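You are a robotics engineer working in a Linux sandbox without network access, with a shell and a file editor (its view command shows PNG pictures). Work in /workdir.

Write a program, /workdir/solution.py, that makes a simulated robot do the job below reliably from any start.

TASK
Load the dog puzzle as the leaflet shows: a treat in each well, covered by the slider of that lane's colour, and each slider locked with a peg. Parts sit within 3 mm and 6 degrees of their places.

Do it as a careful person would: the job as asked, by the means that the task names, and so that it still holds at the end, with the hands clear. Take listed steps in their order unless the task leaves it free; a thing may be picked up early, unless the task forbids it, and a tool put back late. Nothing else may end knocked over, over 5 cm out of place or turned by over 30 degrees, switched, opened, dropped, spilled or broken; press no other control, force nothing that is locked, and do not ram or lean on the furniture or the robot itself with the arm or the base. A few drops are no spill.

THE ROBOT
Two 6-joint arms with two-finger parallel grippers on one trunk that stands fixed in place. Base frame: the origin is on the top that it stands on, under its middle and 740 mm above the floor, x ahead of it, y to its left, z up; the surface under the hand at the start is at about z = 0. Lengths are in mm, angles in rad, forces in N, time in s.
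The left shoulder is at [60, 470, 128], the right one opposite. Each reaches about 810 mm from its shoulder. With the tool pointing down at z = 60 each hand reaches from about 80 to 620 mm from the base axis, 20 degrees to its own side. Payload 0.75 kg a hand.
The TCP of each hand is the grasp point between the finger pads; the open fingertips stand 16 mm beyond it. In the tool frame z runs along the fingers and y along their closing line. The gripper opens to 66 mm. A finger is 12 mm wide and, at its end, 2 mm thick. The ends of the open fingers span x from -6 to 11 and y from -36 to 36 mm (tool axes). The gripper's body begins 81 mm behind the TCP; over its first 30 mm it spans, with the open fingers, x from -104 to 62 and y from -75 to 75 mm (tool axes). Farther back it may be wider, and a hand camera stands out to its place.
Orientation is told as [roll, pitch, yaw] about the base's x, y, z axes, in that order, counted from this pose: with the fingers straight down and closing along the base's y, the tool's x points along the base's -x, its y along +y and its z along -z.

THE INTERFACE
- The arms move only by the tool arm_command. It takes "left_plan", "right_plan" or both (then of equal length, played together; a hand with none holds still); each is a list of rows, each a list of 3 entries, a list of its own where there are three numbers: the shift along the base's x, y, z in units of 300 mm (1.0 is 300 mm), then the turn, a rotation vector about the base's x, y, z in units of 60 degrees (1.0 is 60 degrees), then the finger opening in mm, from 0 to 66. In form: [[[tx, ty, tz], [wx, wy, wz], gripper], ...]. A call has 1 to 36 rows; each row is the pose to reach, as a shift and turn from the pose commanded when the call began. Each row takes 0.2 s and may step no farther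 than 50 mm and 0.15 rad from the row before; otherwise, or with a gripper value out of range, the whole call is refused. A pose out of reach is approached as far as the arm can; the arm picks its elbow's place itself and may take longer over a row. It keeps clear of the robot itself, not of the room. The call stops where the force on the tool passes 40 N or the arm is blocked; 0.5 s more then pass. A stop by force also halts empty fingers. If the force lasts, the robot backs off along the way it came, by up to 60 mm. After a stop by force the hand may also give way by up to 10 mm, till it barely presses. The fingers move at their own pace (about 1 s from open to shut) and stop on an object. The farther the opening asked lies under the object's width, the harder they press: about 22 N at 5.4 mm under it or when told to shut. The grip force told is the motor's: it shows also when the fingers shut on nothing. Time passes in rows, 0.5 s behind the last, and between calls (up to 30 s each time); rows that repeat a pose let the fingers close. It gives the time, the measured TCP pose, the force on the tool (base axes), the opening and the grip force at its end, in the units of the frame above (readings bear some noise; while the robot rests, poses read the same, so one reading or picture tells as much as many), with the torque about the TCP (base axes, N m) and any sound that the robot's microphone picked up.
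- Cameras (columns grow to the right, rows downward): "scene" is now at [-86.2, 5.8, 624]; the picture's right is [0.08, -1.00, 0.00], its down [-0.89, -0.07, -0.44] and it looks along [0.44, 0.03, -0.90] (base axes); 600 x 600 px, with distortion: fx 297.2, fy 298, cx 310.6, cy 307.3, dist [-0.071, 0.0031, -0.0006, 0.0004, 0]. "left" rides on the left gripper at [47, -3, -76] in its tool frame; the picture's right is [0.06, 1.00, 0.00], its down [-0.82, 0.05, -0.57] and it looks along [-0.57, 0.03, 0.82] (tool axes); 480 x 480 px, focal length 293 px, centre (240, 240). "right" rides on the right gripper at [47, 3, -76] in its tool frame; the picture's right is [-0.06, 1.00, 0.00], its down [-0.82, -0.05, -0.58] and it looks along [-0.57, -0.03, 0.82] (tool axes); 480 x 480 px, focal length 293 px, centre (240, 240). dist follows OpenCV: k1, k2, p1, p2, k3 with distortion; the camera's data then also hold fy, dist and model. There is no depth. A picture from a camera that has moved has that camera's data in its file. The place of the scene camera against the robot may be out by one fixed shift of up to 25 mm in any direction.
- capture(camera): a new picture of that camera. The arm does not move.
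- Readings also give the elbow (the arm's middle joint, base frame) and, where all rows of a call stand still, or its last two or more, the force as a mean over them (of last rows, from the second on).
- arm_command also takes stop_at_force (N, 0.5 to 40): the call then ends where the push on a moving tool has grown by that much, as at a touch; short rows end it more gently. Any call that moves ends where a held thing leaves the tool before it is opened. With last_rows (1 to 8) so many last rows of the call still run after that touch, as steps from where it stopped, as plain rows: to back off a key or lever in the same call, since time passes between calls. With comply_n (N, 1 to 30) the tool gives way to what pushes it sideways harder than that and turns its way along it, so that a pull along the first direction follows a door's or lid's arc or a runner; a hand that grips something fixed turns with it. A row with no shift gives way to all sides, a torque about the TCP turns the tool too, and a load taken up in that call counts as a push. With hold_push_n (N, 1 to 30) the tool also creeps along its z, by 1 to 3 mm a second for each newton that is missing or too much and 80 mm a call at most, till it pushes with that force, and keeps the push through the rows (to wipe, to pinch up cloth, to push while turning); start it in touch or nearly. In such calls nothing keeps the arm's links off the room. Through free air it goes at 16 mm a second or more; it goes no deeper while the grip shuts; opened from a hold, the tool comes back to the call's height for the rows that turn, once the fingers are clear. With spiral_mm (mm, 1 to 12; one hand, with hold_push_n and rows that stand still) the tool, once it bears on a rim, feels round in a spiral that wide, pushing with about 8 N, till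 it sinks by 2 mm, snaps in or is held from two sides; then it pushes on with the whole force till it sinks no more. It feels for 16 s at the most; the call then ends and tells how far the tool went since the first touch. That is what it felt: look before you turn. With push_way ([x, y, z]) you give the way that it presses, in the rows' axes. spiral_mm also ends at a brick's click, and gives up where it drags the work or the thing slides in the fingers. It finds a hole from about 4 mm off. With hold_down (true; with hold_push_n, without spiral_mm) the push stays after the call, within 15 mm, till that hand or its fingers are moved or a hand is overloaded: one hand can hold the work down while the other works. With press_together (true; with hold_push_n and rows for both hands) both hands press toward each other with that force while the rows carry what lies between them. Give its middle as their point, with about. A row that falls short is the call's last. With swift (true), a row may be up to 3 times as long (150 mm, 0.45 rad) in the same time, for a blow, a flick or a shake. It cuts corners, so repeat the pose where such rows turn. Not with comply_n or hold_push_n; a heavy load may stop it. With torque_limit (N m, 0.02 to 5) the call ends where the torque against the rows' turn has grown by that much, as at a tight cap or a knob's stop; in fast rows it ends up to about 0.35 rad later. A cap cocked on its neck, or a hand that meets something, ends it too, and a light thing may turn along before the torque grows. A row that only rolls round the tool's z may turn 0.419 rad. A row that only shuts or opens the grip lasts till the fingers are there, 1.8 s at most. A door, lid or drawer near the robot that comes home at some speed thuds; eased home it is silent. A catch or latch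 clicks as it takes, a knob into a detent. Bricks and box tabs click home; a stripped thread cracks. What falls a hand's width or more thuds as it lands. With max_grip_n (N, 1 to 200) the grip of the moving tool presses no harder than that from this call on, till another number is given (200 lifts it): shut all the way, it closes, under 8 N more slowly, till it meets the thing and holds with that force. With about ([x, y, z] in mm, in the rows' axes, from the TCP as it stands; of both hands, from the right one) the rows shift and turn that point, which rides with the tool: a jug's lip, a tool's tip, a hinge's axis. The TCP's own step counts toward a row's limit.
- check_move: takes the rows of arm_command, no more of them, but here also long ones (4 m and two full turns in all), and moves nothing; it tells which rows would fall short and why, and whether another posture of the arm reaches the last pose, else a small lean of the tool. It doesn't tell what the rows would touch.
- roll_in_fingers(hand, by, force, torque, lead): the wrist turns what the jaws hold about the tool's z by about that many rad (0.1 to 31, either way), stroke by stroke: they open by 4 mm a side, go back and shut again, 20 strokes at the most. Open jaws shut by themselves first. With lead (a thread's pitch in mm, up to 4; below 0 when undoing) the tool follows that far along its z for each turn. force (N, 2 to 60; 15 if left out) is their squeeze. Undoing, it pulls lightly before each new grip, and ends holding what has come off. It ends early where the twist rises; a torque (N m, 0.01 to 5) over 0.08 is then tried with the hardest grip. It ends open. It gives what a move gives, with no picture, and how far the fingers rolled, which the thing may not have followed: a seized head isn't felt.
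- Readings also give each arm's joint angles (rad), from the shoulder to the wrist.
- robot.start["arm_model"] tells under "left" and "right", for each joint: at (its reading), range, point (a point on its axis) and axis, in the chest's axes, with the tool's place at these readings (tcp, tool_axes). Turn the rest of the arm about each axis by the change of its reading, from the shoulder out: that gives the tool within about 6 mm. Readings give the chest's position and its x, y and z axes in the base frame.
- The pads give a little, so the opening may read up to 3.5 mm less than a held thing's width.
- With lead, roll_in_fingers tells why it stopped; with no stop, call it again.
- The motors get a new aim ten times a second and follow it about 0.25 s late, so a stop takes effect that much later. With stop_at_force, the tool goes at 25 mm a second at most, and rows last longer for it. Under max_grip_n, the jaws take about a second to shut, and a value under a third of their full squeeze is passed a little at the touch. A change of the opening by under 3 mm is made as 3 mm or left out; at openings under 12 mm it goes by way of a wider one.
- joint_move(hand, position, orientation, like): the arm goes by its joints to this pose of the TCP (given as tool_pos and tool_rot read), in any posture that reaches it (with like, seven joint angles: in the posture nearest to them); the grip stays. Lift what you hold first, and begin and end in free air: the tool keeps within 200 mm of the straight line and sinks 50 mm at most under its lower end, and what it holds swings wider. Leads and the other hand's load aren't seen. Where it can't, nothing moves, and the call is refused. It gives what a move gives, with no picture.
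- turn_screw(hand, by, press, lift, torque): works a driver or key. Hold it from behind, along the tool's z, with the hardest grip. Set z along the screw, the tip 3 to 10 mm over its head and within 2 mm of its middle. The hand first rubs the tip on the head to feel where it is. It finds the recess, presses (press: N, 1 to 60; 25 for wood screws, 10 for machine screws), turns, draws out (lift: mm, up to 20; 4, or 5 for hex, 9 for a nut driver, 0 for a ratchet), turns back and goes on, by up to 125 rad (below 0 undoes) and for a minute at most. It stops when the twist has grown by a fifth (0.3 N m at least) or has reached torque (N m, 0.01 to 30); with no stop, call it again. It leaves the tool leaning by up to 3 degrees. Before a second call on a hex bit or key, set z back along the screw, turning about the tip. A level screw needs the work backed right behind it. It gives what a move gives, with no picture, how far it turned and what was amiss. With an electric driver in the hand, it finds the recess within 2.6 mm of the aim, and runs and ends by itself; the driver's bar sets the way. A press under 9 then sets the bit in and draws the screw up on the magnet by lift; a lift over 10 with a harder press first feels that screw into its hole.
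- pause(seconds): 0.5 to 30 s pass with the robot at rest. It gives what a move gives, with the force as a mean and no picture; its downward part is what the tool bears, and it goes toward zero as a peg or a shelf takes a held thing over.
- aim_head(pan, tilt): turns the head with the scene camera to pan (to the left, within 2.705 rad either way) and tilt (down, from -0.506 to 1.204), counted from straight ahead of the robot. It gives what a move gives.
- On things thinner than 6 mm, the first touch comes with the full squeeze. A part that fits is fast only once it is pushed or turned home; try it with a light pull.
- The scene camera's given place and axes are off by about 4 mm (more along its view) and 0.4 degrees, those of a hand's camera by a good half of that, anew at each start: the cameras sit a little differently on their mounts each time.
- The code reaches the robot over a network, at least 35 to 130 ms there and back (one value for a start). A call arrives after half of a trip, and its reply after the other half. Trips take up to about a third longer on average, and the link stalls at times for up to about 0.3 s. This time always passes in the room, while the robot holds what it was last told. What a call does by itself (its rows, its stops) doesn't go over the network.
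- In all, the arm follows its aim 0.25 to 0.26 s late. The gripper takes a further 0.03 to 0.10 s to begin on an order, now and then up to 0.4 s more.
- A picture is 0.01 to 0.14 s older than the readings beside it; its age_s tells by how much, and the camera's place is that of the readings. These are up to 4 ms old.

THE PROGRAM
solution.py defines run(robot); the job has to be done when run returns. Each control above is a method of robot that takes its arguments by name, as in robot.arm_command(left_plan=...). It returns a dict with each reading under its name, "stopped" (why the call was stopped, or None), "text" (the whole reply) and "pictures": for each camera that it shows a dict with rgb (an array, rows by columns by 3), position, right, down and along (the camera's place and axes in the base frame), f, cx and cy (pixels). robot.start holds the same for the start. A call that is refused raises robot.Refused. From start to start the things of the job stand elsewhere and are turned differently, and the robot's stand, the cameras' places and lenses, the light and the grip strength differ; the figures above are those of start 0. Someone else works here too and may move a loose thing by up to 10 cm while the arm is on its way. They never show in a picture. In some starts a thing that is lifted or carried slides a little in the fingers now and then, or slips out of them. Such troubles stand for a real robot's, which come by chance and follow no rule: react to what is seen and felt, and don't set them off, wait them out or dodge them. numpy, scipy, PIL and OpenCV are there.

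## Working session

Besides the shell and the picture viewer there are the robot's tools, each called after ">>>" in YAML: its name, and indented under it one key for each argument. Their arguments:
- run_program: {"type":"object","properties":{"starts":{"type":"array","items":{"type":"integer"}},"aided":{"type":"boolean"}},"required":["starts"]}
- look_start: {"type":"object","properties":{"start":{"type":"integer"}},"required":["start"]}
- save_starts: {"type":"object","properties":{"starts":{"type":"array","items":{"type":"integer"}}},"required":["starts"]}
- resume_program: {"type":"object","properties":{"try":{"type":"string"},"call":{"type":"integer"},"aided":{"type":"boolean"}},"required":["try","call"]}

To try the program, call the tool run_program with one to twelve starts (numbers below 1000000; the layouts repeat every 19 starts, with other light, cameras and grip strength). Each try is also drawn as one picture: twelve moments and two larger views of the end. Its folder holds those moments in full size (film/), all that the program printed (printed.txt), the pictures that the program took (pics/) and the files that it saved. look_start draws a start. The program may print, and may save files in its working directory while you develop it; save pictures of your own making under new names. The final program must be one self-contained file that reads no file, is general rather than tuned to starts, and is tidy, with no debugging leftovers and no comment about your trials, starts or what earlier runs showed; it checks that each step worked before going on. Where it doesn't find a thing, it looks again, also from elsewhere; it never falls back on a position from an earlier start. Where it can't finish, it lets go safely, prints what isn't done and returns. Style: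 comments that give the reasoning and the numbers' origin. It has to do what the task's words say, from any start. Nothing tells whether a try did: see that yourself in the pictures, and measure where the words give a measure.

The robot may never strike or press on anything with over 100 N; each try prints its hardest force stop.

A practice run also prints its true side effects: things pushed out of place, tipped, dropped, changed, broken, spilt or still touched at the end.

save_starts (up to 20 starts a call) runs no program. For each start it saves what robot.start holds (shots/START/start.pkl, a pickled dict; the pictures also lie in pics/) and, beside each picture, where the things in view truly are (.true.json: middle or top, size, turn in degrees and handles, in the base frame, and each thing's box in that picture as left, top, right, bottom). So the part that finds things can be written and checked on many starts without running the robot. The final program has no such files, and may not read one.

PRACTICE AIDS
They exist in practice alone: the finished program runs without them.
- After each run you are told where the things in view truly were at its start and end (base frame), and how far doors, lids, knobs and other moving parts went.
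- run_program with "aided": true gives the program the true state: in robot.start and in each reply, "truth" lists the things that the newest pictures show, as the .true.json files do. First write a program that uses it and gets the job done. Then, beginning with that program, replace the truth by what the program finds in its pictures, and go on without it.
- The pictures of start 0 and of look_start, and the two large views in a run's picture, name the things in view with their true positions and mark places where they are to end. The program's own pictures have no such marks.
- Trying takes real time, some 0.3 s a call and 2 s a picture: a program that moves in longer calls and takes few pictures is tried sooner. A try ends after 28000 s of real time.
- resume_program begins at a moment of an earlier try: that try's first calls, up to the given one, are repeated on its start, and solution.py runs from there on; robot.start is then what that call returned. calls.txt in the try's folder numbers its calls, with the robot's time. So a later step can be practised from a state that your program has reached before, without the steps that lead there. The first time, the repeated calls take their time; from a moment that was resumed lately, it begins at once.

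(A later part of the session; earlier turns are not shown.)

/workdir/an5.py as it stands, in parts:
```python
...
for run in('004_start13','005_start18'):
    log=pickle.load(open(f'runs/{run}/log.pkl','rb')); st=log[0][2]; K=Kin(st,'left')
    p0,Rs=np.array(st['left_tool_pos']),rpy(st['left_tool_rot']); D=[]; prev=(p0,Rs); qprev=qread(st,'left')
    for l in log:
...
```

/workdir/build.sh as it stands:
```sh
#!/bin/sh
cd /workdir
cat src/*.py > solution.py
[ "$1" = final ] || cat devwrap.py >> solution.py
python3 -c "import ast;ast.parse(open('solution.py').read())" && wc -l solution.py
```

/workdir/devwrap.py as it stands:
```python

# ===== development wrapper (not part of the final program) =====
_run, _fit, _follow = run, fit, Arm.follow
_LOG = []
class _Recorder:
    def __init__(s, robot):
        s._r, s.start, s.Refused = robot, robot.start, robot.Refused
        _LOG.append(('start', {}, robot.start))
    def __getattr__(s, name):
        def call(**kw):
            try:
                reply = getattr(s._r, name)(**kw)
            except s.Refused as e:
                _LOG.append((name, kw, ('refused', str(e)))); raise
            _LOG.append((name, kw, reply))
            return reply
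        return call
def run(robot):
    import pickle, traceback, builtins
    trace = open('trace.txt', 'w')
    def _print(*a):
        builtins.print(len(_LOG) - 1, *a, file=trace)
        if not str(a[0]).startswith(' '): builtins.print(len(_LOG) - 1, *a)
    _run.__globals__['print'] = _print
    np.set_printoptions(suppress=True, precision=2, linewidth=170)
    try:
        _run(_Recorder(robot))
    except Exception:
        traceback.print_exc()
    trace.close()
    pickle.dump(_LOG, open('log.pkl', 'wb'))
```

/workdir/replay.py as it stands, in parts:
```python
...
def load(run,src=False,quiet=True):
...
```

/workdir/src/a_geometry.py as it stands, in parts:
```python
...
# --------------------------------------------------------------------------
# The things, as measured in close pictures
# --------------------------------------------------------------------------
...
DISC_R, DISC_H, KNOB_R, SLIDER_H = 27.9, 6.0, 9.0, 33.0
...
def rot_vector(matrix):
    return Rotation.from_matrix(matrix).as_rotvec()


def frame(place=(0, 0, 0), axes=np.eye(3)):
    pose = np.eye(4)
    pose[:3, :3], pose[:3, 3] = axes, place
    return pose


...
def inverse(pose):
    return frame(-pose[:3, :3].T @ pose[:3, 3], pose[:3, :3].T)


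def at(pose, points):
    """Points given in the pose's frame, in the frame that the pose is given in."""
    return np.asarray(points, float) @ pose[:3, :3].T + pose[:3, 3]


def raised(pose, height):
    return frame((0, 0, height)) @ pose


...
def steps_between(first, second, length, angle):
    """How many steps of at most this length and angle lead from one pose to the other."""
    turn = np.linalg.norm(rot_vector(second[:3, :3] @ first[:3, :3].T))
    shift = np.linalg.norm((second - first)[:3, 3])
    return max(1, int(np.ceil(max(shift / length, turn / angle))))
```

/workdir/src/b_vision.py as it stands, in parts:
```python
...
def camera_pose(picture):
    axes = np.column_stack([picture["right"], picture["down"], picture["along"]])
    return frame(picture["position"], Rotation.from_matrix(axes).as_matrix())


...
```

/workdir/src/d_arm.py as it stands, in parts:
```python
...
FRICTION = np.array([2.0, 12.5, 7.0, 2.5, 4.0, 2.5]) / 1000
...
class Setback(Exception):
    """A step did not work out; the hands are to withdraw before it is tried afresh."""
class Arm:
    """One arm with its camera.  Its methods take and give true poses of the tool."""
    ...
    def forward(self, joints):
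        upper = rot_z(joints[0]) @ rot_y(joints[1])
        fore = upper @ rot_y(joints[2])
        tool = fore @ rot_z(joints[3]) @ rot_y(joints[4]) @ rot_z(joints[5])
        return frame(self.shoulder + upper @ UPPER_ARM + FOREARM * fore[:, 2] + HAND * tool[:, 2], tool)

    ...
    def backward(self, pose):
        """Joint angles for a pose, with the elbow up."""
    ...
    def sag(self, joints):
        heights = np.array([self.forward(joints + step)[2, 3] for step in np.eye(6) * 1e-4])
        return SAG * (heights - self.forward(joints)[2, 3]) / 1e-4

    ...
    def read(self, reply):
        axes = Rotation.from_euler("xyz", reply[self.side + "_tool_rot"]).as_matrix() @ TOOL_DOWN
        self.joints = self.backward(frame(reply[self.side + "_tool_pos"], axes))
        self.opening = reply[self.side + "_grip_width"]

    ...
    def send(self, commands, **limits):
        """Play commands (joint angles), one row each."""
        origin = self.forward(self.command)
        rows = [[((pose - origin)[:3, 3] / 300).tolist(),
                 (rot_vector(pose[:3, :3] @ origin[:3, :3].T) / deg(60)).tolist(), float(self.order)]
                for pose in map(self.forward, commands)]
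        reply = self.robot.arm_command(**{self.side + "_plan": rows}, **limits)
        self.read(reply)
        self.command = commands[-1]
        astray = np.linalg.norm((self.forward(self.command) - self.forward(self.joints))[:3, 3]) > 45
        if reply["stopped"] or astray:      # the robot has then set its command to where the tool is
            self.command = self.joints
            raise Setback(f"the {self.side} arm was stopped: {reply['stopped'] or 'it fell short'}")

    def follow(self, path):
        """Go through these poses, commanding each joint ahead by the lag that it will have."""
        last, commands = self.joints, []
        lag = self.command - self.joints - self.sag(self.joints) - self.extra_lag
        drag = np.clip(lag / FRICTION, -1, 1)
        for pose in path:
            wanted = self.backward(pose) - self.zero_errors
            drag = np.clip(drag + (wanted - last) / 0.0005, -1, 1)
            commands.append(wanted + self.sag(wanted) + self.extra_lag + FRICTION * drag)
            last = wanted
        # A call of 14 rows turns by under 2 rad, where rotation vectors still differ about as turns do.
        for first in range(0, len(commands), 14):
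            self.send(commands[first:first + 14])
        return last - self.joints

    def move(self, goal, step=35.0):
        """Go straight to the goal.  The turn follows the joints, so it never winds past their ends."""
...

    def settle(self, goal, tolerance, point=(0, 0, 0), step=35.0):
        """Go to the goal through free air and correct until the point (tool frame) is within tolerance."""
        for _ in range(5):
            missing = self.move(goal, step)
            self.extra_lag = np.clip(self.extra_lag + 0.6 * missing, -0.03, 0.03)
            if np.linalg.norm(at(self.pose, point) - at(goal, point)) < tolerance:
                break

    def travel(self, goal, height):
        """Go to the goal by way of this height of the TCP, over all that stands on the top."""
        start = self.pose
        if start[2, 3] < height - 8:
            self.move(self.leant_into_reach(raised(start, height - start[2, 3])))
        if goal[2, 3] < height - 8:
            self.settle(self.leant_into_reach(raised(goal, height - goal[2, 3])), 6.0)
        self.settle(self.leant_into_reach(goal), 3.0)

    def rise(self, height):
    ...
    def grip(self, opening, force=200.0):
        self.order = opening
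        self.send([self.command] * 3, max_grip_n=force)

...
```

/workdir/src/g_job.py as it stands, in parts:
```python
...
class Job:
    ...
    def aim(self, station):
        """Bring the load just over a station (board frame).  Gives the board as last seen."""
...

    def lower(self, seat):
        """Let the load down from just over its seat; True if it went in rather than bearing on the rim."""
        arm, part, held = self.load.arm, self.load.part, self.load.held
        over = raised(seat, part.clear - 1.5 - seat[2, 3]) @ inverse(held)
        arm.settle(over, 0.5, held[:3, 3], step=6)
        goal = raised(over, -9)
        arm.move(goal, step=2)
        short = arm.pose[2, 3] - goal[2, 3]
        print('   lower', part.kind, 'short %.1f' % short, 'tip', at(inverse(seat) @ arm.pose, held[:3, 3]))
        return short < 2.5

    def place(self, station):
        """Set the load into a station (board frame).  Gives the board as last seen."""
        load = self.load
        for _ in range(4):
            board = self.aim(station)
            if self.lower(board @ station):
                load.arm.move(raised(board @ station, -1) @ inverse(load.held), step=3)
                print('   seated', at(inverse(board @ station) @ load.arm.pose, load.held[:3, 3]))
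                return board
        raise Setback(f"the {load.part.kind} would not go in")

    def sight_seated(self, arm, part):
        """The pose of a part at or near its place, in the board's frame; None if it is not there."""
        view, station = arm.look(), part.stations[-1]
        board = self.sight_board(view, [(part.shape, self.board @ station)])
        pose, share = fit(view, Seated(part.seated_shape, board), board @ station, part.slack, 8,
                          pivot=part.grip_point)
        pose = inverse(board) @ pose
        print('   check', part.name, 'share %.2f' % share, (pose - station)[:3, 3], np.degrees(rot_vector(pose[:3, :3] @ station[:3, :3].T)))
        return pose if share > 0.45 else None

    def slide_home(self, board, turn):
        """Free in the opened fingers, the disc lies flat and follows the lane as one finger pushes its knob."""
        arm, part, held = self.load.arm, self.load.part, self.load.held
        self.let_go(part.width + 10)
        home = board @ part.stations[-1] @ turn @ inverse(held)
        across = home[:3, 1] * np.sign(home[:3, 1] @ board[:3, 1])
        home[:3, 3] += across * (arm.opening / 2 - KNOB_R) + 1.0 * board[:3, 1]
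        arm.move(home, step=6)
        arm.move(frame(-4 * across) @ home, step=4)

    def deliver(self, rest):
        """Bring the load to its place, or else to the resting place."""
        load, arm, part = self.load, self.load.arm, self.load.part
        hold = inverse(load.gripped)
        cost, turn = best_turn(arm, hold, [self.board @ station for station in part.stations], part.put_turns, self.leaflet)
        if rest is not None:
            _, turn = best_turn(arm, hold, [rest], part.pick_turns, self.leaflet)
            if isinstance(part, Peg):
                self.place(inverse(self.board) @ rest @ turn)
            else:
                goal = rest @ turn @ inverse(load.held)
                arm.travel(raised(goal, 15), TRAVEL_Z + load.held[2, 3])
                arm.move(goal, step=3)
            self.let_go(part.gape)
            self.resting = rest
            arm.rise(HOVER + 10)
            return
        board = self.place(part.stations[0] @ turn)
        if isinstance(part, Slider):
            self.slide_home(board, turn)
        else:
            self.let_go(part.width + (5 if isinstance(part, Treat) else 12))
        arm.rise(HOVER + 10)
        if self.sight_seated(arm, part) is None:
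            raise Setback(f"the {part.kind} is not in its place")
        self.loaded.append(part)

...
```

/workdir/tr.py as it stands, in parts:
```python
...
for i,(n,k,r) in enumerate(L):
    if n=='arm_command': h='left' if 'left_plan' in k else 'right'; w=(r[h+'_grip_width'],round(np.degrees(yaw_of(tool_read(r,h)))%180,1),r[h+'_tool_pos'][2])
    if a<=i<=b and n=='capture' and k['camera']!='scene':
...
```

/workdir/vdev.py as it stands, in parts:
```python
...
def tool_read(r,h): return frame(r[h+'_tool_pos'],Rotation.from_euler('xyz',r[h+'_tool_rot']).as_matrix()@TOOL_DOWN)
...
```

View /workdir/v/m.png

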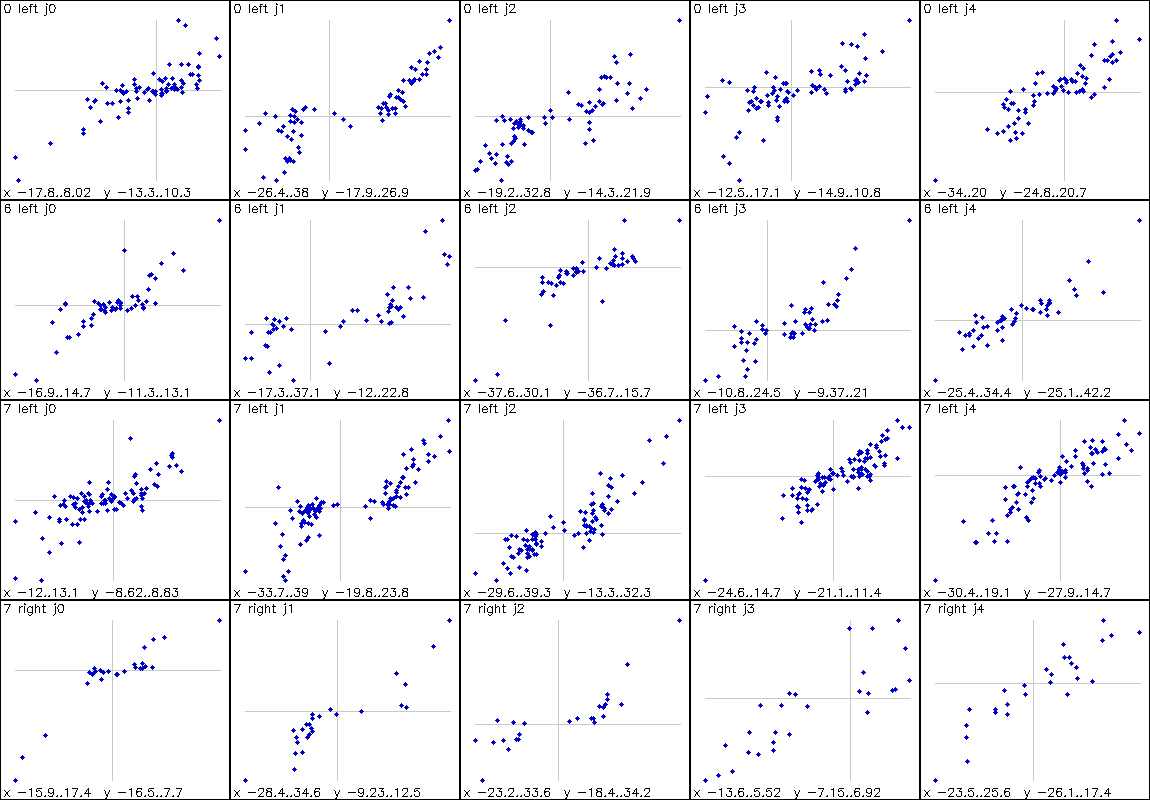

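```bash
cd /workdir && cat > t13.py <<'E'
from vdev import *
class R: pass
for run in ('010_start6','010_start8'):
    L=pickle.load(open(f'runs/{run}/log.pkl','rb')); r=R(); r.start=L[0][2]; arm=Arm(r,'left')
    A=[];B=[];C=[];P=[]
    for i in range(1,len(L)-1):
        if L[i][0]=='arm_command' and 'left_plan' in L[i][1] and L[i+1][0]=='capture' and L[i+1][1]['camera']=='left':
            a,b=L[i][2],L[i+1][2]
            qa=arm.backward(tool_read(a,'left')); ja=np.array(a['left_joint angles'])[[0,1,3,4,5,6]]
            Tc=camera_pose(b['pictures']['left'])@inverse(arm.told_mount); qc=arm.backward(Tc)
            A.append(qa-ja);B.append(qc-qa);P.append(np.r_[(Tc-tool_read(a,'left'))[:3,3],1e3*rot_vector(Tc[:3,:3]@tool_read(a,'left')[:3,:3].T)])
            if 'left_joint angles' in b: C.append(np.array(b['left_joint angles'])[[0,1,3,4,5,6]]-ja)
    print(run,len(A),list(b.keys())); print(a['left_tool_pos'],a['left_tool_rot'],a['left_joint angles'],b['pictures']['left']['position'],b['pictures']['left']['along'])
    for n,X in (('pose-joint',A),('cam-pose',B),('joint later',C)):
        if len(X): print(n,np.mean(X,0)*1e3,np.std(X,0)*1e3)
    print(np.mean(P,0),np.std(P,0))
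    # repeated rows (grip) : does the pose read the same?
    for i in range(1,len(L)):
        if L[i][0]=='arm_command' and 'max_grip_n' in L[i][1] and L[i-1][0]=='arm_command' and 'left_plan' in L[i][1] and i<200:
            print(i,np.subtract(L[i][2]['left_tool_pos'],L[i-1][2]['left_tool_pos']),1e3*np.subtract(L[i][2]['left_tool_rot'],L[i-1][2]['left_tool_rot']),1e3*np.subtract(L[i][2]['left_joint angles'],L[i-1][2]['left_joint angles']))
E
python3 t13.py
```

```text
010_start6 38 ['stopped', 'text', 'taken', 'truth', 'pictures']
[140.2, -33.8, 106.6] [-0.008, -0.035, -1.496] [1.408, 0.548, 0.0, 1.18, 0.012, 1.381, -0.091] [134.6  15.  180.7] [ 0.07 -0.6  -0.8 ]
pose-joint [-1944.82     0.7     -1.47    -8.78     0.21  -106.69] [799.17   0.9    1.5   30.9    1.17 809.25]
cam-pose [ 0.59  0.74 -1.75 -0.54  1.09  0.15] [0.74 1.81 2.86 0.74 1.96 1.26]
[ 0.21 -0.1   0.08 -0.04  0.3   0.56] [0.29 0.2  0.3  0.96 0.84 0.63]
50 [ 1.   0.1 -0.1] [2. 0. 0.] [-2.  3.  0. -3. -1.  2.  0.]
64 [-0.2  0.   0.1] [0. 0. 0.] [0. 0. 0. 1. 0. 0. 0.]
81 [-0.7  0.5 -2.8] [-6.  3. -2.] [-1.  7.  0.  3.  2. -5. -3.]
97 [0. 0. 0.] [ 0. -4.  0.] [ 0. -2.  0.  3.  0. -4.  0.]
113 [ 1.4 -1.1  1.1] [-3. -7.  1.] [-3.  0.  0. -2.  5. -4. -3.]
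131 [-0.5  0.1  0.2] [-1.  0.  0.] [ 0. -2.  0.  0.  1.  0.  0.]
010_start8 46 ['stopped', 'text', 'taken', 'truth', 'pictures']
[245.0, 49.4, 103.7] [0.035, 0.009, -1.763] [1.171, 0.386, 0.0, 1.456, -0.037, 1.29, -0.583] [248.7  95.6 180.2] [-0.05 -0.57 -0.82]
pose-joint [-1792.28    -0.37     0.75    72.92    -1.19   125.01] [ 737.4     0.89    1.29   19.6     1.17 1079.95]
cam-pose [ 0.44  1.79 -2.18  0.21  0.6   0.96] [0.59 1.25 2.09 0.68 1.64 1.17]
[ 0.4  -0.18 -0.14  0.43 -0.06 -0.58] [0.21 0.23 0.22 0.78 0.71 0.82]
42 [ 0.7 -0.5  1.3] [ 0. -4.  2.] [-2. -3.  0.  0.  0.  0.  1.]
58 [-1.6  0.5  0.3] [-3.  5. -1.] [4. 0. 0. 0. 0. 5. 2.]
80 [-0.3 -1.4  1.7] [-7. -9.  7.] [ 3. -7.  0.  2.  0. -3. 11.]
99 [-1.   0.3  0.2] [ 0.  2. -2.] [ 2. -4.  0.  3. -1.  0.  2.]
119 [ 0.6 -0.3  1.5] [ 5. -7. -1.] [ 1. -7.  0.  2. -1. -2.  2.]
137 [-0.3  0.2  0.3] [ 0. -2.  0.] [ 0. -1.  0.  0. -2.  0.  2.]
```

```bash
cd /workdir && cat > t12.py <<'E'
import pickle,numpy as np
np.set_printoptions(suppress=True,precision=1,linewidth=200)
M=pickle.load(open('moves010.pkl','rb'))
import itertools
for by in ('lower','pick','aim'):
    E={}
    for s in M:
        for k,g in itertools.groupby(M[s],key=lambda m:tuple(m['by'])):
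            if k==('settle',by):
                for n,m in enumerate(list(g)[:5]): E.setdefault(n,[]).append(np.linalg.norm((m['pose']-m['goal'])[:2,3]))
    print(by,[(n,len(v),round(np.median(v),2),round(np.percentile(v,90),2)) for n,v in E.items()])
# error of multi-row free moves against the wrist's distance
X=[]
for s in M:
    for m in M[s]:
        if m['n']>1 and m['by'][0] in('settle','travel','rise'):
            sh=np.array([60,470 if m['side']=='left' else -470,128]); g=m['goal']
            X.append((np.linalg.norm(g[:3,3]-199.7*g[:3,2]-sh),np.linalg.norm((m['pose']-g)[:2,3]),(m['pose']-g)[2,3]))
X=np.array(X)
for a,b in zip((200,350,450,520,560,580,592),(350,450,520,560,580,592,600)):
    k=(X[:,0]>=a)&(X[:,0]<b); print(a,b,k.sum(),'xy %.1f z %.1f +- %.1f'%(np.sqrt((X[k,1]**2).mean()),X[k,2].mean(),X[k,2].std()))
E
python3 t12.py
```

```text
lower [(0, 65, np.float64(0.77), np.float64(1.3)), (1, 64, np.float64(0.76), np.float64(1.17)), (2, 58, np.float64(0.74), np.float64(1.43)), (3, 55, np.float64(0.69), np.float64(1.27)), (4, 47, np.float64(0.79), np.float64(1.52))]
pick [(0, 64, np.float64(1.01), np.float64(1.48)), (1, 64, np.float64(0.81), np.float64(1.33)), (2, 59, np.float64(0.77), np.float64(1.7)), (3, 50, np.float64(0.97), np.float64(1.8)), (4, 44, np.float64(0.81), np.float64(1.75))]
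aim [(0, 65, np.float64(0.93), np.float64(1.73)), (1, 40, np.float64(0.81), np.float64(1.65)), (2, 28, np.float64(0.63), np.float64(1.12)), (3, 16, np.float64(0.85), np.float64(1.73)), (4, 12, np.float64(0.86), np.float64(1.49))]
200 350 136 xy 1.2 z 0.1 +- 1.3
350 450 101 xy 1.4 z 0.1 +- 1.3
450 520 141 xy 1.4 z -0.8 +- 7.1
520 560 93 xy 1.5 z -1.8 +- 9.1
560 580 34 xy 1.7 z 0.1 +- 2.4
580 592 21 xy 1.4 z -0.1 +- 2.8
592 600 19 xy 1.9 z -0.5 +- 2.5
```

```bash
cd /workdir && cat > heldstat.py <<'E'
import sys,glob,re,numpy as np
for d in sorted(glob.glob(f'runs/{sys.argv[1]}*')):
    for l in open(d+'/trace.txt'):
        if ' held ' in l:
            v=[float(x) for x in re.findall(r'-?\d+\.\d*',l)]
            if max(v[:2])<float(sys.argv[2]) or np.linalg.norm(v[2:5])>2.2 or np.linalg.norm(v[5:])>3: print(d[9:],l.strip())
E
python3 heldstat.py 010 0.5; grep -h 'check treat' runs/010*/trace.txt | sed 's/.*share//' | tr '\n' ';'; echo; grep -h 'check peg' runs/010*/trace.txt | sed 's/.*share//' | tr '\n' ';'; sed -n '/^2[6-9][0-9]/p' runs/010_start7/trace.txt
```

```text
start0 53    held treat 0.32 0.20 [-0.31  0.05 -0.06] [ 0.    0.57 -0.  ]
start0 99    held treat 0.34 0.29 [ 0.26 -0.01 -0.43] [ 0.    1.34 -0.  ]
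start0 130    held treat 0.41 0.38 [-0.22 -0.03 -0.1 ] [-0.    0.19  0.  ]
start2 57    held treat 0.45 0.45 [-0.17 -0.03  0.1 ] [0.   0.03 0.  ]
start2 93    held treat 0.43 0.30 [0.65 0.02 0.22] [-0.   -0.13  0.  ]
start2 130    held treat 0.38 0.38 [-1.61 -0.1  -0.3 ] [ 0.   -0.02 -0.  ]
start2 165    held slider 0.80 0.78 [ 2.21 -0.55 -0.5 ] [-0.88 -2.3  -0.  ]
start3 159    held slider 1.00 1.00 [ 1.75 -0.18 -1.44] [ 0.3  -1.98 -0.  ]
start3 295    held slider 0.92 0.92 [ 1.2  -0.17 -1.88] [-0.21 -0.62 -0.  ]
start4 57    held treat 0.46 0.30 [-0.47 -0.17 -0.01] [ 0.    0.49 -0.  ]
start4 93    held treat 0.26 0.17 [-0.65 -0.01  0.09] [ 0.    0.21 -0.  ]
start4 127    held treat 0.34 0.38 [-0.23  0.01  0.08] [ 0.    0.07 -0.  ]
start5 53    held treat 0.47 0.42 [-0.41  0.15  0.69] [-0.   -0.92  0.  ]
start5 59    held treat 0.10 0.12 [ 1.39  0.07 -0.02] [ 0.    0.44 -0.  ]
start5 90    held treat 0.36 0.36 [-0.72  0.13 -0.33] [-0.    0.35  0.  ]
start5 92    held treat 0.03 0.34 [ 8.05  0.28 -0.1 ] [-0.    4.07  0.  ]
start5 125    held treat 0.39 0.39 [-1.    0.16 -0.51] [-0.    0.43  0.  ]
start5 127    held treat 0.03 0.04 [-0.9  -0.01 -0.14] [ 0.   -0.07 -0.  ]
start6 89    held treat 0.53 0.53 [ 0.01 -0.06  1.16] [ 0.   -4.41  0.  ]
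start6 243    held slider 0.89 0.88 [ 1.23 -0.37 -0.04] [-0.15 -5.35  0.  ]
start6 246    held slider 0.93 0.90 [ 1.05 -0.58 -0.49] [-0.78 -4.44 -0.  ]
start7 163    held slider 0.90 0.90 [ 2.44 -0.04 -0.47] [ 0.07 -0.88  0.  ]
start7 167    held slider 0.98 0.97 [ 2.38  0.05 -0.42] [ 0.23 -0.66  0.  ]
start7 169    held slider 0.84 0.84 [ 2.36  0.05 -0.4 ] [ 0.2  -0.64  0.  ]
start8 50    held treat 0.41 0.10 [ 1.29 -0.    1.68] [ 0.   -6.42  0.  ]
start8 125    held treat 0.49 0.44 [ 0.21 -0.01  0.17] [ 0.    0.16 -0.  ]
start8 129    held treat 0.16 0.16 [ 0.09 -0.01  0.02] [ 0.    0.01 -0.  ]
start8 178    held slider 0.94 0.95 [ 0.85 -0.54 -0.81] [-0.86 -3.14  0.  ]
start8 190    held slider 0.93 0.93 [ 0.89 -0.62 -0.83] [-0.98 -3.41  0.  ]
 0.89 [-0.07  1.57 -0.09] [-0.01 -0.01  0.64]; 0.78 [-0.32  0.17 -0.04] [ 0.01 -0.    1.38]; 0.69 [-0.58  0.24  0.08] [ 0.01  0.01 -2.12]; 0.83 [0.41 0.27 0.38] [-0.    0.02  0.61]; 0.64 [0.71 0.22 0.24] [-0.01 -0.01  0.66]; 0.64 [ 0.44 -0.09  0.09] [-0.01  0.   -0.75]; 0.78 [-0.65  1.13  0.34] [-0.02 -0.    1.  ]; 0.81 [-0.85  0.47  0.37] [-0.02 -0.01  3.07]; 0.78 [-0.87  0.79  0.46] [-0.02 -0.01  1.39]; 0.78 [0.45 0.96 0.29] [ 0.02 -0.01  1.22]; 0.78 [0.39 0.33 0.29] [ 0.02 -0.01  1.99]; 0.78 [ 0.27 -0.32  0.33] [ 0.02 -0.01  1.55]; 0.81 [-0.29 -0.06 -0.41] [-0.    0.02  0.31]; 0.83 [ 0.41 -0.31  0.09] [0.   0.01 0.94]; 0.75 [-1.34 -0.12 -0.13] [ 0.    0.02 -0.72]; 0.75 [-1.35 -0.26  0.52] [ 0.   -0.01  1.21]; 0.75 [-0.97 -1.22  0.06] [-0.01 -0.01  3.88]; 0.83 [-1.84 -0.65  0.2 ] [-0.   -0.01  0.86]; 0.97 [0.43 0.62 0.07] [ 0.02 -0.01  1.93]; 0.94 [ 0.41 -0.69 -0.02] [ 0.02 -0.01  1.24]; 0.67 [-0.11 -0.33  0.04] [ 0.03 -0.01  0.99]; 0.83 [0.02 0.72 0.11] [ 0.    0.   -0.02]; 0.97 [ 0.71 -0.73  0.07] [ 0.   -0.02 -1.75]; 0.78 [-0.88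  0.11 -0.05] [-0.   -0.    2.27];
 0.93 [-0.01 -0.58  0.12] [-0.7   0.19 -0.48]; 1.00 [-0.16  0.28 -0.02] [-0.02 -0.02  0.21]; 0.98 [0.6  0.21 0.04] [ 0.04 -0.02 -0.48]; 0.88 [-0.15  0.27 -0.16] [ 0.4   0.19 -0.55]; 0.95 [ 0.2  -0.5  -0.08] [0.38 0.03 0.07]; 1.00 [ 0.17 -0.7  -0.15] [-0.   -0.03 -0.25]; 0.95 [-0.23 -0.1  -0.05] [ 0.14  0.05 -0.15]; 0.87 [ 0.75 -0.46 -0.29] [-0.03 -0.52  0.69]; 0.88 [ 0.4  -0.89 -0.36] [-0.03 -0.39  0.37]; 1.00 [ 0.58 -0.63 -0.22] [ 0.01 -0.32 -0.43]; 0.95 [ 0.21 -0.58  0.14] [ 0.06 -0.07  0.13];267    held slider 0.99 0.99 [ 0.96 -0.04 -0.15] [-0.19 -0.7   0.  ]
278  slider in the red lane left cost 0.1 [146.25 -40.76   0.66] rest None
285 SETBACK slider in the red lane the slider is no longer there
291 SETBACK slider in the red lane the slider is not where it seemed to be
296  slider in the red lane left cost 0.7 [ 157.49 -113.6     0.39] rest None
```

```bash
cd /workdir && cat > ed.py <<'E'
def sub(f,a,b):
    import glob
    f=glob.glob('/workdir/src/%s_*.py'%f)[0]
    s=open(f).read(); assert s.count(a)==1,(f,a,s.count(a)); open(f,'w').write(s.replace(a,b))
def between(f,a,b,new):
    import glob
    f=glob.glob('/workdir/src/%s_*.py'%f)[0]
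    s=open(f).read(); assert s.count(a)==1,(f,a,s.count(a)); i=s.index(a); j=s.index(b,i+len(a)) if b else len(s); open(f,'w').write(s[:i]+new+s[j:])
E
python3 - <<'E'
from ed import *
sub('d','''            commands.append(wanted + self.sag(wanted) + self.extra_lag + FRICTION * drag)
''','''            command = wanted + self.sag(wanted) + self.extra_lag + FRICTION * drag
            before = commands[-1] if commands else self.command
            count = steps_between(self.forward(before), self.forward(command), 46.0, 0.135)   # a row's limits
            commands += list(np.linspace(before, command, count + 1)[1:])
''')
between('d','    def settle(','    def travel(','''    def settle(self, goal, tolerance, point=(0, 0, 0), step=35.0):
        """Go to the goal through free air and correct until the point (tool frame) is within tolerance.

        Every stop scatters by about 0.8 mm, so a tighter tolerance takes a few tries.
        Height counts a third, as it never has to be as exact.
        """
        learnt = self.extra_lag
        for _ in range(8):
            missing = self.move(goal, step)
            error = np.linalg.norm((at(self.pose, point) - at(goal, point)) * (1, 1, 1 / 3))
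            if error < tolerance:
                break
            self.extra_lag = np.clip(self.extra_lag + 0.4 * missing, learnt - 0.012, learnt + 0.012)
        else:                               # something is in the way, which is no lag to be kept
            self.extra_lag = learnt

''')
between('g','    def lower(','    def sight_seated(','''    def lower(self, seat):
        """Let the load down from just over its seat; True if it went in rather than bearing on the rim.

        The force readings drown in friction, but the soft arm shows a touch by staying
        behind its goal.  In free air it stays up to 2.5 mm behind; 6 mm steps keep the push light.
        """
        arm, part, held = self.load.arm, self.load.part, self.load.held
        drop = part.clear - 1.5 - seat[2, 3]
        arm.settle(raised(seat, drop) @ inverse(held), 0.7, held[:3, 3], step=6)
        for height in np.linspace(drop, -1, int(np.ceil(drop / 7)) + 1)[1:]:
            goal = raised(seat, height) @ inverse(held)
            arm.move(goal, step=2)
            print('   lower', part.kind, 'short %.1f' % (arm.pose[2, 3] - goal[2, 3]), 'tip', at(inverse(seat) @ arm.pose, held[:3, 3]))
            if arm.pose[2, 3] - goal[2, 3] > 4.5:
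                return False
        return True

    def place(self, station):
        """Set the load into a station (board frame).  Gives the board as last seen."""
        for _ in range(4):
            board = self.aim(station)
            if self.lower(board @ station):
                return board
        raise Setback(f"the {self.load.part.kind} would not go in")

''')
between('g','        home[:3, 3] += across *','    def deliver(','''        home[:3, 3] += across * (arm.opening / 2 - KNOB_R)
        short = 2.0                         # the arm gives by about that much under the push
        for _ in range(4):
            home[:3, 3] += (short + 1.5) * board[:3, 1]
            arm.move(home, step=6)
            pose = self.sight_seated(arm, part)
            short = 0 if pose is None else (part.stations[-1] - pose)[1, 3]
            if short < 1.0:
                break
        arm.move(frame(-5 * across) @ arm.pose, step=4)
        arm.grip(part.gape)

''')
E
./build.sh
```

```text
1313 solution.py
```

>>> run_program:
  starts: [9,10,11,12,13,14,15,16,18]
  aided: true

```text
start 9: the program ran to its end; ended at 145 s after 110 calls; force stops 1, the hardest at 40 N; side effects: none; picture: runs/011_start9/film.png
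truly, at the start (base frame, mm): dog puzzle board middle [218.0, 27.0, 24.0], turned -29.0 degrees; liver treat middle [276.0, 428.0, 13.0], turned -102.0 degrees; red slider middle [408.0, -326.0, 17.0], turned -149.0 degrees; bone peg middle [420.0, 406.0, 41.0], turned -20.0 degrees; liver treat middle [278.0, 368.0, 13.0], turned -82.0 degrees; yellow slider middle [417.0, -228.0, 17.0], turned 131.0 degrees; bone peg middle [397.0, 345.0, 41.0], turned -20.0 degrees; liver treat middle [281.0, 308.0, 13.0], turned -62.0 degrees; blue slider middle [183.0, -210.0, 17.0], turned -66.0 degrees; bone peg middle [374.0, 284.0, 41.0], turned -20.0 degrees; peg block middle [397.0, 345.0, 11.0], turned -110.0 degrees; treat dish middle [278.0, 368.0, 5.0], turned -87.0 degrees; leaflet middle [596.0, 92.0, 133.0], turned -91.0 degrees
truly, at the end (base frame, mm): dog puzzle board middle [218.0, 27.0, 24.0], turned -29.0 degrees; liver treat middle [276.0, 428.0, 13.0], turned -102.0 degrees; red slider middle [408.0, -326.0, 17.0], turned -149.0 degrees; bone peg middle [420.0, 406.0, 41.0], turned -20.0 degrees; liver treat middle [236.0, 60.0, 21.0], turned -119.0 degrees; yellow slider middle [417.0, -228.0, 17.0], turned 131.0 degrees; bone peg middle [397.0, 345.0, 41.0], turned -20.0 degrees; liver treat middle [305.0, 22.0, 21.0], turned -29.0 degrees; blue slider middle [183.0, -210.0, 17.0], turned -66.0 degrees; bone peg middle [374.0, 284.0, 41.0], turned -20.0 degrees; treat dish middle [278.0, 368.0, 5.0], turned -87.0 degrees; peg block middle [397.0, 345.0, 11.0], turned -110.0 degrees; potted coleus middle [650.0, -469.0, 136.0], turned -90.0 degrees
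87 SETBACK treat in the yellow lane the left arm was stopped: stopped in row 1 (left hand): the force on the tool passed its limit at 40 N (the readings are from after the stop); the commanded pose is now the measured one
95 SETBACK treat in the yellow lane the treat is no longer between the fingers
101 SETBACK treat in the yellow lane the treat is no longer between the fingers
107 SETBACK treat in the yellow lane the treat is no longer between the fingers

start 10: the program ran to its end; ended at 112 s after 72 calls; force stops 0; side effects: none; picture: runs/011_start10/film.png
truly, at the start (base frame, mm): dog puzzle board middle [273.0, -3.0, 24.0], turned -164.0 degrees; liver treat middle [196.0, 348.0, 13.0], turned -114.0 degrees; red slider middle [465.0, -384.0, 17.0], turned 84.0 degrees; bone peg middle [403.0, 346.0, 41.0], turned 0.0 degrees; liver treat middle [186.0, 289.0, 13.0], turned -94.0 degrees; yellow slider middle [332.0, -166.0, 17.0], turned 168.0 degrees; bone peg middle [403.0, 281.0, 41.0], turned 0.0 degrees; liver treat middle [177.0, 230.0, 13.0], turned -74.0 degrees; blue slider middle [157.0, -308.0, 17.0], turned -28.0 degrees; bone peg middle [402.0, 216.0, 41.0], turned 0.0 degrees; leaflet middle [547.0, 7.0, 133.0], turned -92.0 degrees; peg block middle [403.0, 281.0, 11.0], turned -90.0 degrees; treat dish middle [186.0, 289.0, 5.0], turned -99.0 degrees; potted coleus middle [650.0, -519.0, 136.0], turned -90.0 degrees
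truly, at the end (base frame, mm): dog puzzle board middle [273.0, -3.0, 24.0], turned -164.0 degrees; liver treat middle [196.0, 348.0, 13.0], turned -114.0 degrees; red slider middle [465.0, -384.0, 17.0], turned 84.0 degrees; bone peg middle [403.0, 346.0, 41.0], turned 0.0 degrees; liver treat middle [186.0, 289.0, 13.0], turned -94.0 degrees; yellow slider middle [332.0, -166.0, 17.0], turned 168.0 degrees; bone peg middle [403.0, 281.0, 41.0], turned 0.0 degrees; liver treat middle [177.0, 230.0, 13.0], turned -74.0 degrees; blue slider middle [157.0, -308.0, 17.0], turned -28.0 degrees; bone peg middle [402.0, 216.0, 41.0], turned 0.0 degrees; treat dish middle [186.0, 289.0, 5.0], turned -99.0 degrees; peg block middle [403.0, 281.0, 11.0], turned -90.0 degrees; potted coleus middle [650.0, -519.0, 136.0], turned -90.0 degrees
12 SETBACK calibration the views of the board disagree
23 SETBACK calibration the views of the board disagree
34 SETBACK calibration the views of the board disagree
41 SETBACK treat in the blue lane the treat is not where it seemed to be
51 SETBACK treat in the blue lane the treat is no longer there
60 SETBACK treat in the blue lane the treat is no longer there
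69 SETBACK treat in the blue lane the treat is no longer there

start 11: the program ran to its end; ended at 505 s after 408 calls; force stops 0; side effects: none; picture: runs/011_start11/film.png
truly, at the start (base frame, mm): dog puzzle board middle [316.0, 86.0, 24.0], turned 175.0 degrees; liver treat middle [267.0, 406.0, 13.0], turned -107.0 degrees; red slider middle [284.0, -396.0, 17.0], turned -54.0 degrees; bone peg middle [394.0, 440.0, 41.0], turned 16.0 degrees; liver treat middle [265.0, 346.0, 13.0], turned -87.0 degrees; yellow slider middle [372.0, -159.0, 17.0], turned 148.0 degrees; bone peg middle [413.0, 377.0, 41.0], turned 16.0 degrees; liver treat middle [264.0, 286.0, 13.0], turned -67.0 degrees; blue slider middle [182.0, -251.0, 17.0], turned 121.0 degrees; bone peg middle [431.0, 315.0, 41.0], turned 16.0 degrees; treat dish middle [265.0, 346.0, 5.0], turned -92.0 degrees; leaflet middle [600.0, 91.0, 133.0], turned -93.0 degrees; peg block middle [413.0, 377.0, 11.0], turned -74.0 degrees
truly, at the end (base frame, mm): dog puzzle board middle [316.0, 86.0, 24.0], turned 175.0 degrees; red slider middle [389.0, 41.0, 51.0], turned 46.0 degrees; bone peg middle [394.0, 79.0, 48.0], turned -5.0 degrees; yellow slider middle [312.0, 48.0, 51.0], turned -162.0 degrees; bone peg middle [239.0, 93.0, 48.0], turned -5.0 degrees; blue slider middle [235.0, 58.0, 51.0], turned -179.0 degrees; bone peg middle [316.0, 86.0, 48.0], turned -5.0 degrees; treat dish middle [265.0, 346.0, 5.0], turned -92.0 degrees; peg block middle [412.0, 377.0, 11.0], turned -74.0 degrees; potted coleus middle [650.0, -469.0, 136.0], turned -90.0 degrees
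203 SETBACK slider in the yellow lane the slider is no longer there

start 12: the program ran to its end; ended at 487 s after 422 calls; force stops 0; side effects: none; picture: runs/011_start12/film.png
truly, at the start (base frame, mm): dog puzzle board middle [289.0, -59.0, 24.0], turned -13.0 degrees; liver treat middle [179.0, 241.0, 13.0], turned -89.0 degrees; red slider middle [419.0, -442.0, 17.0], turned 153.0 degrees; bone peg middle [361.0, 296.0, 41.0], turned -23.0 degrees; liver treat middle [196.0, 183.0, 13.0], turned -69.0 degrees; yellow slider middle [466.0, -276.0, 17.0], turned -133.0 degrees; bone peg middle [336.0, 236.0, 41.0], turned -23.0 degrees; liver treat middle [213.0, 126.0, 13.0], turned -49.0 degrees; blue slider middle [281.0, -239.0, 17.0], turned -39.0 degrees; bone peg middle [311.0, 176.0, 41.0], turned -23.0 degrees; peg block middle [336.0, 236.0, 11.0], turned -113.0 degrees; treat dish middle [196.0, 183.0, 5.0], turned -74.0 degrees; leaflet middle [625.0, 22.0, 133.0], turned -92.0 degrees
truly, at the end (base frame, mm): dog puzzle board middle [289.0, -58.0, 24.0], turned -12.0 degrees; red slider middle [219.0, -6.0, 51.0], turned 170.0 degrees; bone peg middle [365.0, -74.0, 48.0], turned -12.0 degrees; yellow slider middle [296.0, -20.0, 51.0], turned -113.0 degrees; bone peg middle [289.0, -58.0, 48.0], turned -13.0 degrees; blue slider middle [372.0, -37.0, 51.0], turned -35.0 degrees; bone peg middle [212.0, -41.0, 48.0], turned -13.0 degrees; peg block middle [336.0, 236.0, 11.0], turned -113.0 degrees; treat dish middle [196.0, 183.0, 5.0], turned -74.0 degrees; potted coleus middle [650.0, -569.0, 136.0], turned -90.0 degrees

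start 13: the program ran to its end; ended at 418 s after 358 calls; force stops 0; side effects: none; picture: runs/011_start13/film.png
truly, at the start (base frame, mm): dog puzzle board middle [235.0, 94.0, 24.0], turned -4.0 degrees; liver treat middle [259.0, 412.0, 13.0], turned -90.0 degrees; red slider middle [517.0, -272.0, 17.0], turned 73.0 degrees; bone peg middle [400.0, 392.0, 41.0], turned -4.0 degrees; liver treat middle [274.0, 354.0, 13.0], turned -70.0 degrees; yellow slider middle [348.0, -53.0, 17.0], turned -100.0 degrees; bone peg middle [396.0, 327.0, 41.0], turned -4.0 degrees; liver treat middle [289.0, 296.0, 13.0], turned -50.0 degrees; blue slider middle [226.0, -102.0, 17.0], turned 142.0 degrees; bone peg middle [392.0, 263.0, 41.0], turned -4.0 degrees; leaflet middle [564.0, 102.0, 133.0], turned -84.0 degrees; peg block middle [396.0, 327.0, 11.0], turned -94.0 degrees; treat dish middle [274.0, 354.0, 5.0], turned -75.0 degrees
truly, at the end (base frame, mm): dog puzzle board middle [234.0, 94.0, 24.0], turned -4.0 degrees; red slider middle [159.0, 138.0, 51.0], turned -157.0 degrees; bone peg middle [234.0, 94.0, 48.0], turned -4.0 degrees; yellow slider middle [238.0, 133.0, 51.0], turned -104.0 degrees; bone peg middle [312.0, 89.0, 48.0], turned -4.0 degrees; blue slider middle [316.0, 127.0, 51.0], turned 147.0 degrees; bone peg middle [157.0, 100.0, 48.0], turned -4.0 degrees; treat dish middle [274.0, 354.0, 5.0], turned -75.0 degrees; peg block middle [396.0, 327.0, 11.0], turned -94.0 degrees; potted coleus middle [650.0, -469.0, 136.0], turned -90.0 degrees

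start 14: the program ran to its end; ended at 504 s after 397 calls; force stops 0; side effects: none; picture: runs/011_start14/film.png
truly, at the start (base frame, mm): dog puzzle board middle [273.0, 52.0, 24.0], turned -12.0 degrees; liver treat middle [217.0, 407.0, 13.0], turned -83.0 degrees; red slider middle [269.0, -330.0, 17.0], turned -124.0 degrees; bone peg middle [445.0, 421.0, 41.0], turned -25.0 degrees; liver treat middle [239.0, 351.0, 13.0], turned -63.0 degrees; yellow slider middle [408.0, -197.0, 17.0], turned -129.0 degrees; bone peg middle [417.0, 362.0, 41.0], turned -25.0 degrees; liver treat middle [261.0, 295.0, 13.0], turned -43.0 degrees; blue slider middle [190.0, -157.0, 17.0], turned -59.0 degrees; bone peg middle [390.0, 303.0, 41.0], turned -25.0 degrees; peg block middle [417.0, 362.0, 11.0], turned -115.0 degrees; treat dish middle [239.0, 351.0, 5.0], turned -68.0 degrees; leaflet middle [600.0, 118.0, 133.0], turned -92.0 degrees
truly, at the end (base frame, mm): dog puzzle board middle [270.0, 55.0, 24.0], turned -12.0 degrees; red slider middle [203.0, 108.0, 51.0], turned -59.0 degrees; bone peg middle [270.0, 56.0, 48.0], turned -12.0 degrees; yellow slider middle [279.0, 92.0, 51.0], turned -68.0 degrees; bone peg middle [194.0, 72.0, 48.0], turned -12.0 degrees; blue slider middle [356.0, 76.0, 51.0], turned -25.0 degrees; bone peg middle [347.0, 39.0, 48.0], turned -12.0 degrees; treat dish middle [239.0, 351.0, 5.0], turned -68.0 degrees; peg block middle [417.0, 362.0, 11.0], turned -115.0 degrees; potted coleus middle [650.0, -469.0, 136.0], turned -90.0 degrees

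start 15: the program ran to its end; ended at 506 s after 459 calls; force stops 0; side effects: puzzle treat is still touched; picture: runs/011_start15/film.png
truly, at the start (base frame, mm): dog puzzle board middle [235.0, -17.0, 24.0], turned -134.0 degrees; liver treat middle [81.0, 313.0, 13.0], turned -76.0 degrees; red slider middle [370.0, -440.0, 17.0], turned 139.0 degrees; bone peg middle [375.0, 366.0, 41.0], turned -20.0 degrees; liver treat middle [110.0, 260.0, 13.0], turned -56.0 degrees; yellow slider middle [457.0, -194.0, 17.0], turned -175.0 degrees; bone peg middle [353.0, 305.0, 41.0], turned -20.0 degrees; liver treat middle [139.0, 208.0, 13.0], turned -36.0 degrees; blue slider middle [263.0, -253.0, 17.0], turned -20.0 degrees; bone peg middle [330.0, 244.0, 41.0], turned -20.0 degrees; leaflet middle [562.0, 81.0, 133.0], turned -84.0 degrees; peg block middle [353.0, 305.0, 11.0], turned -110.0 degrees; treat dish middle [110.0, 260.0, 5.0], turned -61.0 degrees; potted coleus middle [600.0, -519.0, 136.0], turned -90.0 degrees
truly, at the end (base frame, mm): dog puzzle board middle [234.0, -15.0, 24.0], turned -134.0 degrees; liver treat middle [275.0, 471.0, 229.0], turned 2.0 degrees; red slider middle [370.0, -440.0, 17.0], turned 139.0 degrees; bone peg middle [375.0, 366.0, 41.0], turned -20.0 degrees; liver treat middle [262.0, -42.0, 21.0], turned -44.0 degrees; yellow slider middle [457.0, -194.0, 17.0], turned -175.0 degrees; bone peg middle [353.0, 305.0, 41.0], turned -20.0 degrees; liver treat middle [207.0, -98.0, 21.0], turned -44.0 degrees; blue slider middle [263.0, -253.0, 17.0], turned -20.0 degrees; bone peg middle [330.0, 244.0, 41.0], turned -20.0 degrees; peg block middle [353.0, 305.0, 11.0], turned -110.0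 degrees; potted coleus middle [600.0, -519.0, 136.0], turned -90.0 degrees; treat dish middle [110.0, 260.0, 5.0], turned -61.0 degrees
94 SETBACK treat in the blue lane the treat would not go in
280 SETBACK treat in the red lane the treat would not go in
345 SETBACK treat in the red lane the treat would not go in
398 SETBACK treat in the red lane the treat would not go in
455 SETBACK treat in the red lane the treat would not go in

start 16: the program ran to its end; ended at 451 s after 380 calls; force stops 0; side effects: none; picture: runs/011_start16/film.png
truly, at the start (base frame, mm): dog puzzle board middle [264.0, -1.0, 24.0], turned 149.0 degrees; liver treat middle [179.0, 338.0, 13.0], turned -88.0 degrees; red slider middle [405.0, -342.0, 17.0], turned -145.0 degrees; bone peg middle [394.0, 416.0, 41.0], turned -35.0 degrees; liver treat middle [196.0, 280.0, 13.0], turned -68.0 degrees; yellow slider middle [468.0, -153.0, 17.0], turned 170.0 degrees; bone peg middle [356.0, 362.0, 41.0], turned -35.0 degrees; liver treat middle [214.0, 223.0, 13.0], turned -48.0 degrees; blue slider middle [315.0, -237.0, 17.0], turned -113.0 degrees; bone peg middle [319.0, 309.0, 41.0], turned -35.0 degrees; leaflet middle [594.0, 125.0, 133.0], turned -98.0 degrees; treat dish middle [196.0, 280.0, 5.0], turned -73.0 degrees; peg block middle [356.0, 362.0, 11.0], turned -125.0 degrees
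truly, at the end (base frame, mm): dog puzzle board middle [262.0, -2.0, 24.0], turned 149.0 degrees; red slider middle [309.0, -73.0, 51.0], turned -79.0 degrees; bone peg middle [263.0, -2.0, 48.0], turned -30.0 degrees; yellow slider middle [242.0, -34.0, 51.0], turned -148.0 degrees; bone peg middle [195.0, 37.0, 48.0], turned -30.0 degrees; blue slider middle [175.0, 6.0, 51.0], turned -94.0 degrees; bone peg middle [330.0, -41.0, 48.0], turned -30.0 degrees; peg block middle [357.0, 362.0, 11.0], turned -125.0 degrees; treat dish middle [196.0, 280.0, 5.0], turned -73.0 degrees; potted coleus middle [650.0, -469.0, 136.0], turned -90.0 degrees

start 18: the program ran to its end; ended at 584 s after 574 calls; force stops 0; side effects: puzzle peg is still touched; picture: runs/011_start18/film.png
truly, at the start (base frame, mm): dog puzzle board middle [236.0, 32.0, 24.0], turned -1.0 degrees; liver treat middle [249.0, 357.0, 13.0], turned -92.0 degrees; red slider middle [357.0, -312.0, 17.0], turned -98.0 degrees; bone peg middle [469.0, 424.0, 41.0], turned -3.0 degrees; liver treat middle [262.0, 299.0, 13.0], turned -72.0 degrees; yellow slider middle [312.0, -159.0, 17.0], turned 109.0 degrees; bone peg middle [466.0, 360.0, 41.0], turned -3.0 degrees; liver treat middle [276.0, 241.0, 13.0], turned -52.0 degrees; blue slider middle [167.0, -265.0, 17.0], turned -113.0 degrees; bone peg middle [462.0, 295.0, 41.0], turned -3.0 degrees; treat dish middle [262.0, 299.0, 5.0], turned -77.0 degrees; leaflet middle [583.0, 27.0, 133.0], turned -85.0 degrees; peg block middle [466.0, 360.0, 11.0], turned -93.0 degrees
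truly, at the end (base frame, mm): dog puzzle board middle [236.0, 33.0, 24.0], turned -1.0 degrees; red slider middle [157.0, 72.0, 51.0], turned -91.0 degrees; bone peg middle [279.0, 468.0, 209.0], turned 1.0 degrees; yellow slider middle [235.0, 71.0, 51.0], turned 138.0 degrees; bone peg middle [465.0, 360.0, 41.0], turned -3.0 degrees; blue slider middle [314.0, 50.0, 51.0], turned -82.0 degrees; bone peg middle [462.0, 295.0, 41.0], turned -3.0 degrees; treat dish middle [262.0, 299.0, 5.0], turned -77.0 degrees; peg block middle [465.0, 360.0, 11.0], turned -93.0 degrees; potted coleus middle [650.0, -469.0, 136.0], turned -90.0 degrees
348 SETBACK peg in the blue lane the peg would not go in
428 SETBACK peg in the blue lane the peg would not go in
492 SETBACK peg in the blue lane the peg would not go in
570 SETBACK peg in the blue lane the peg would not go in
```

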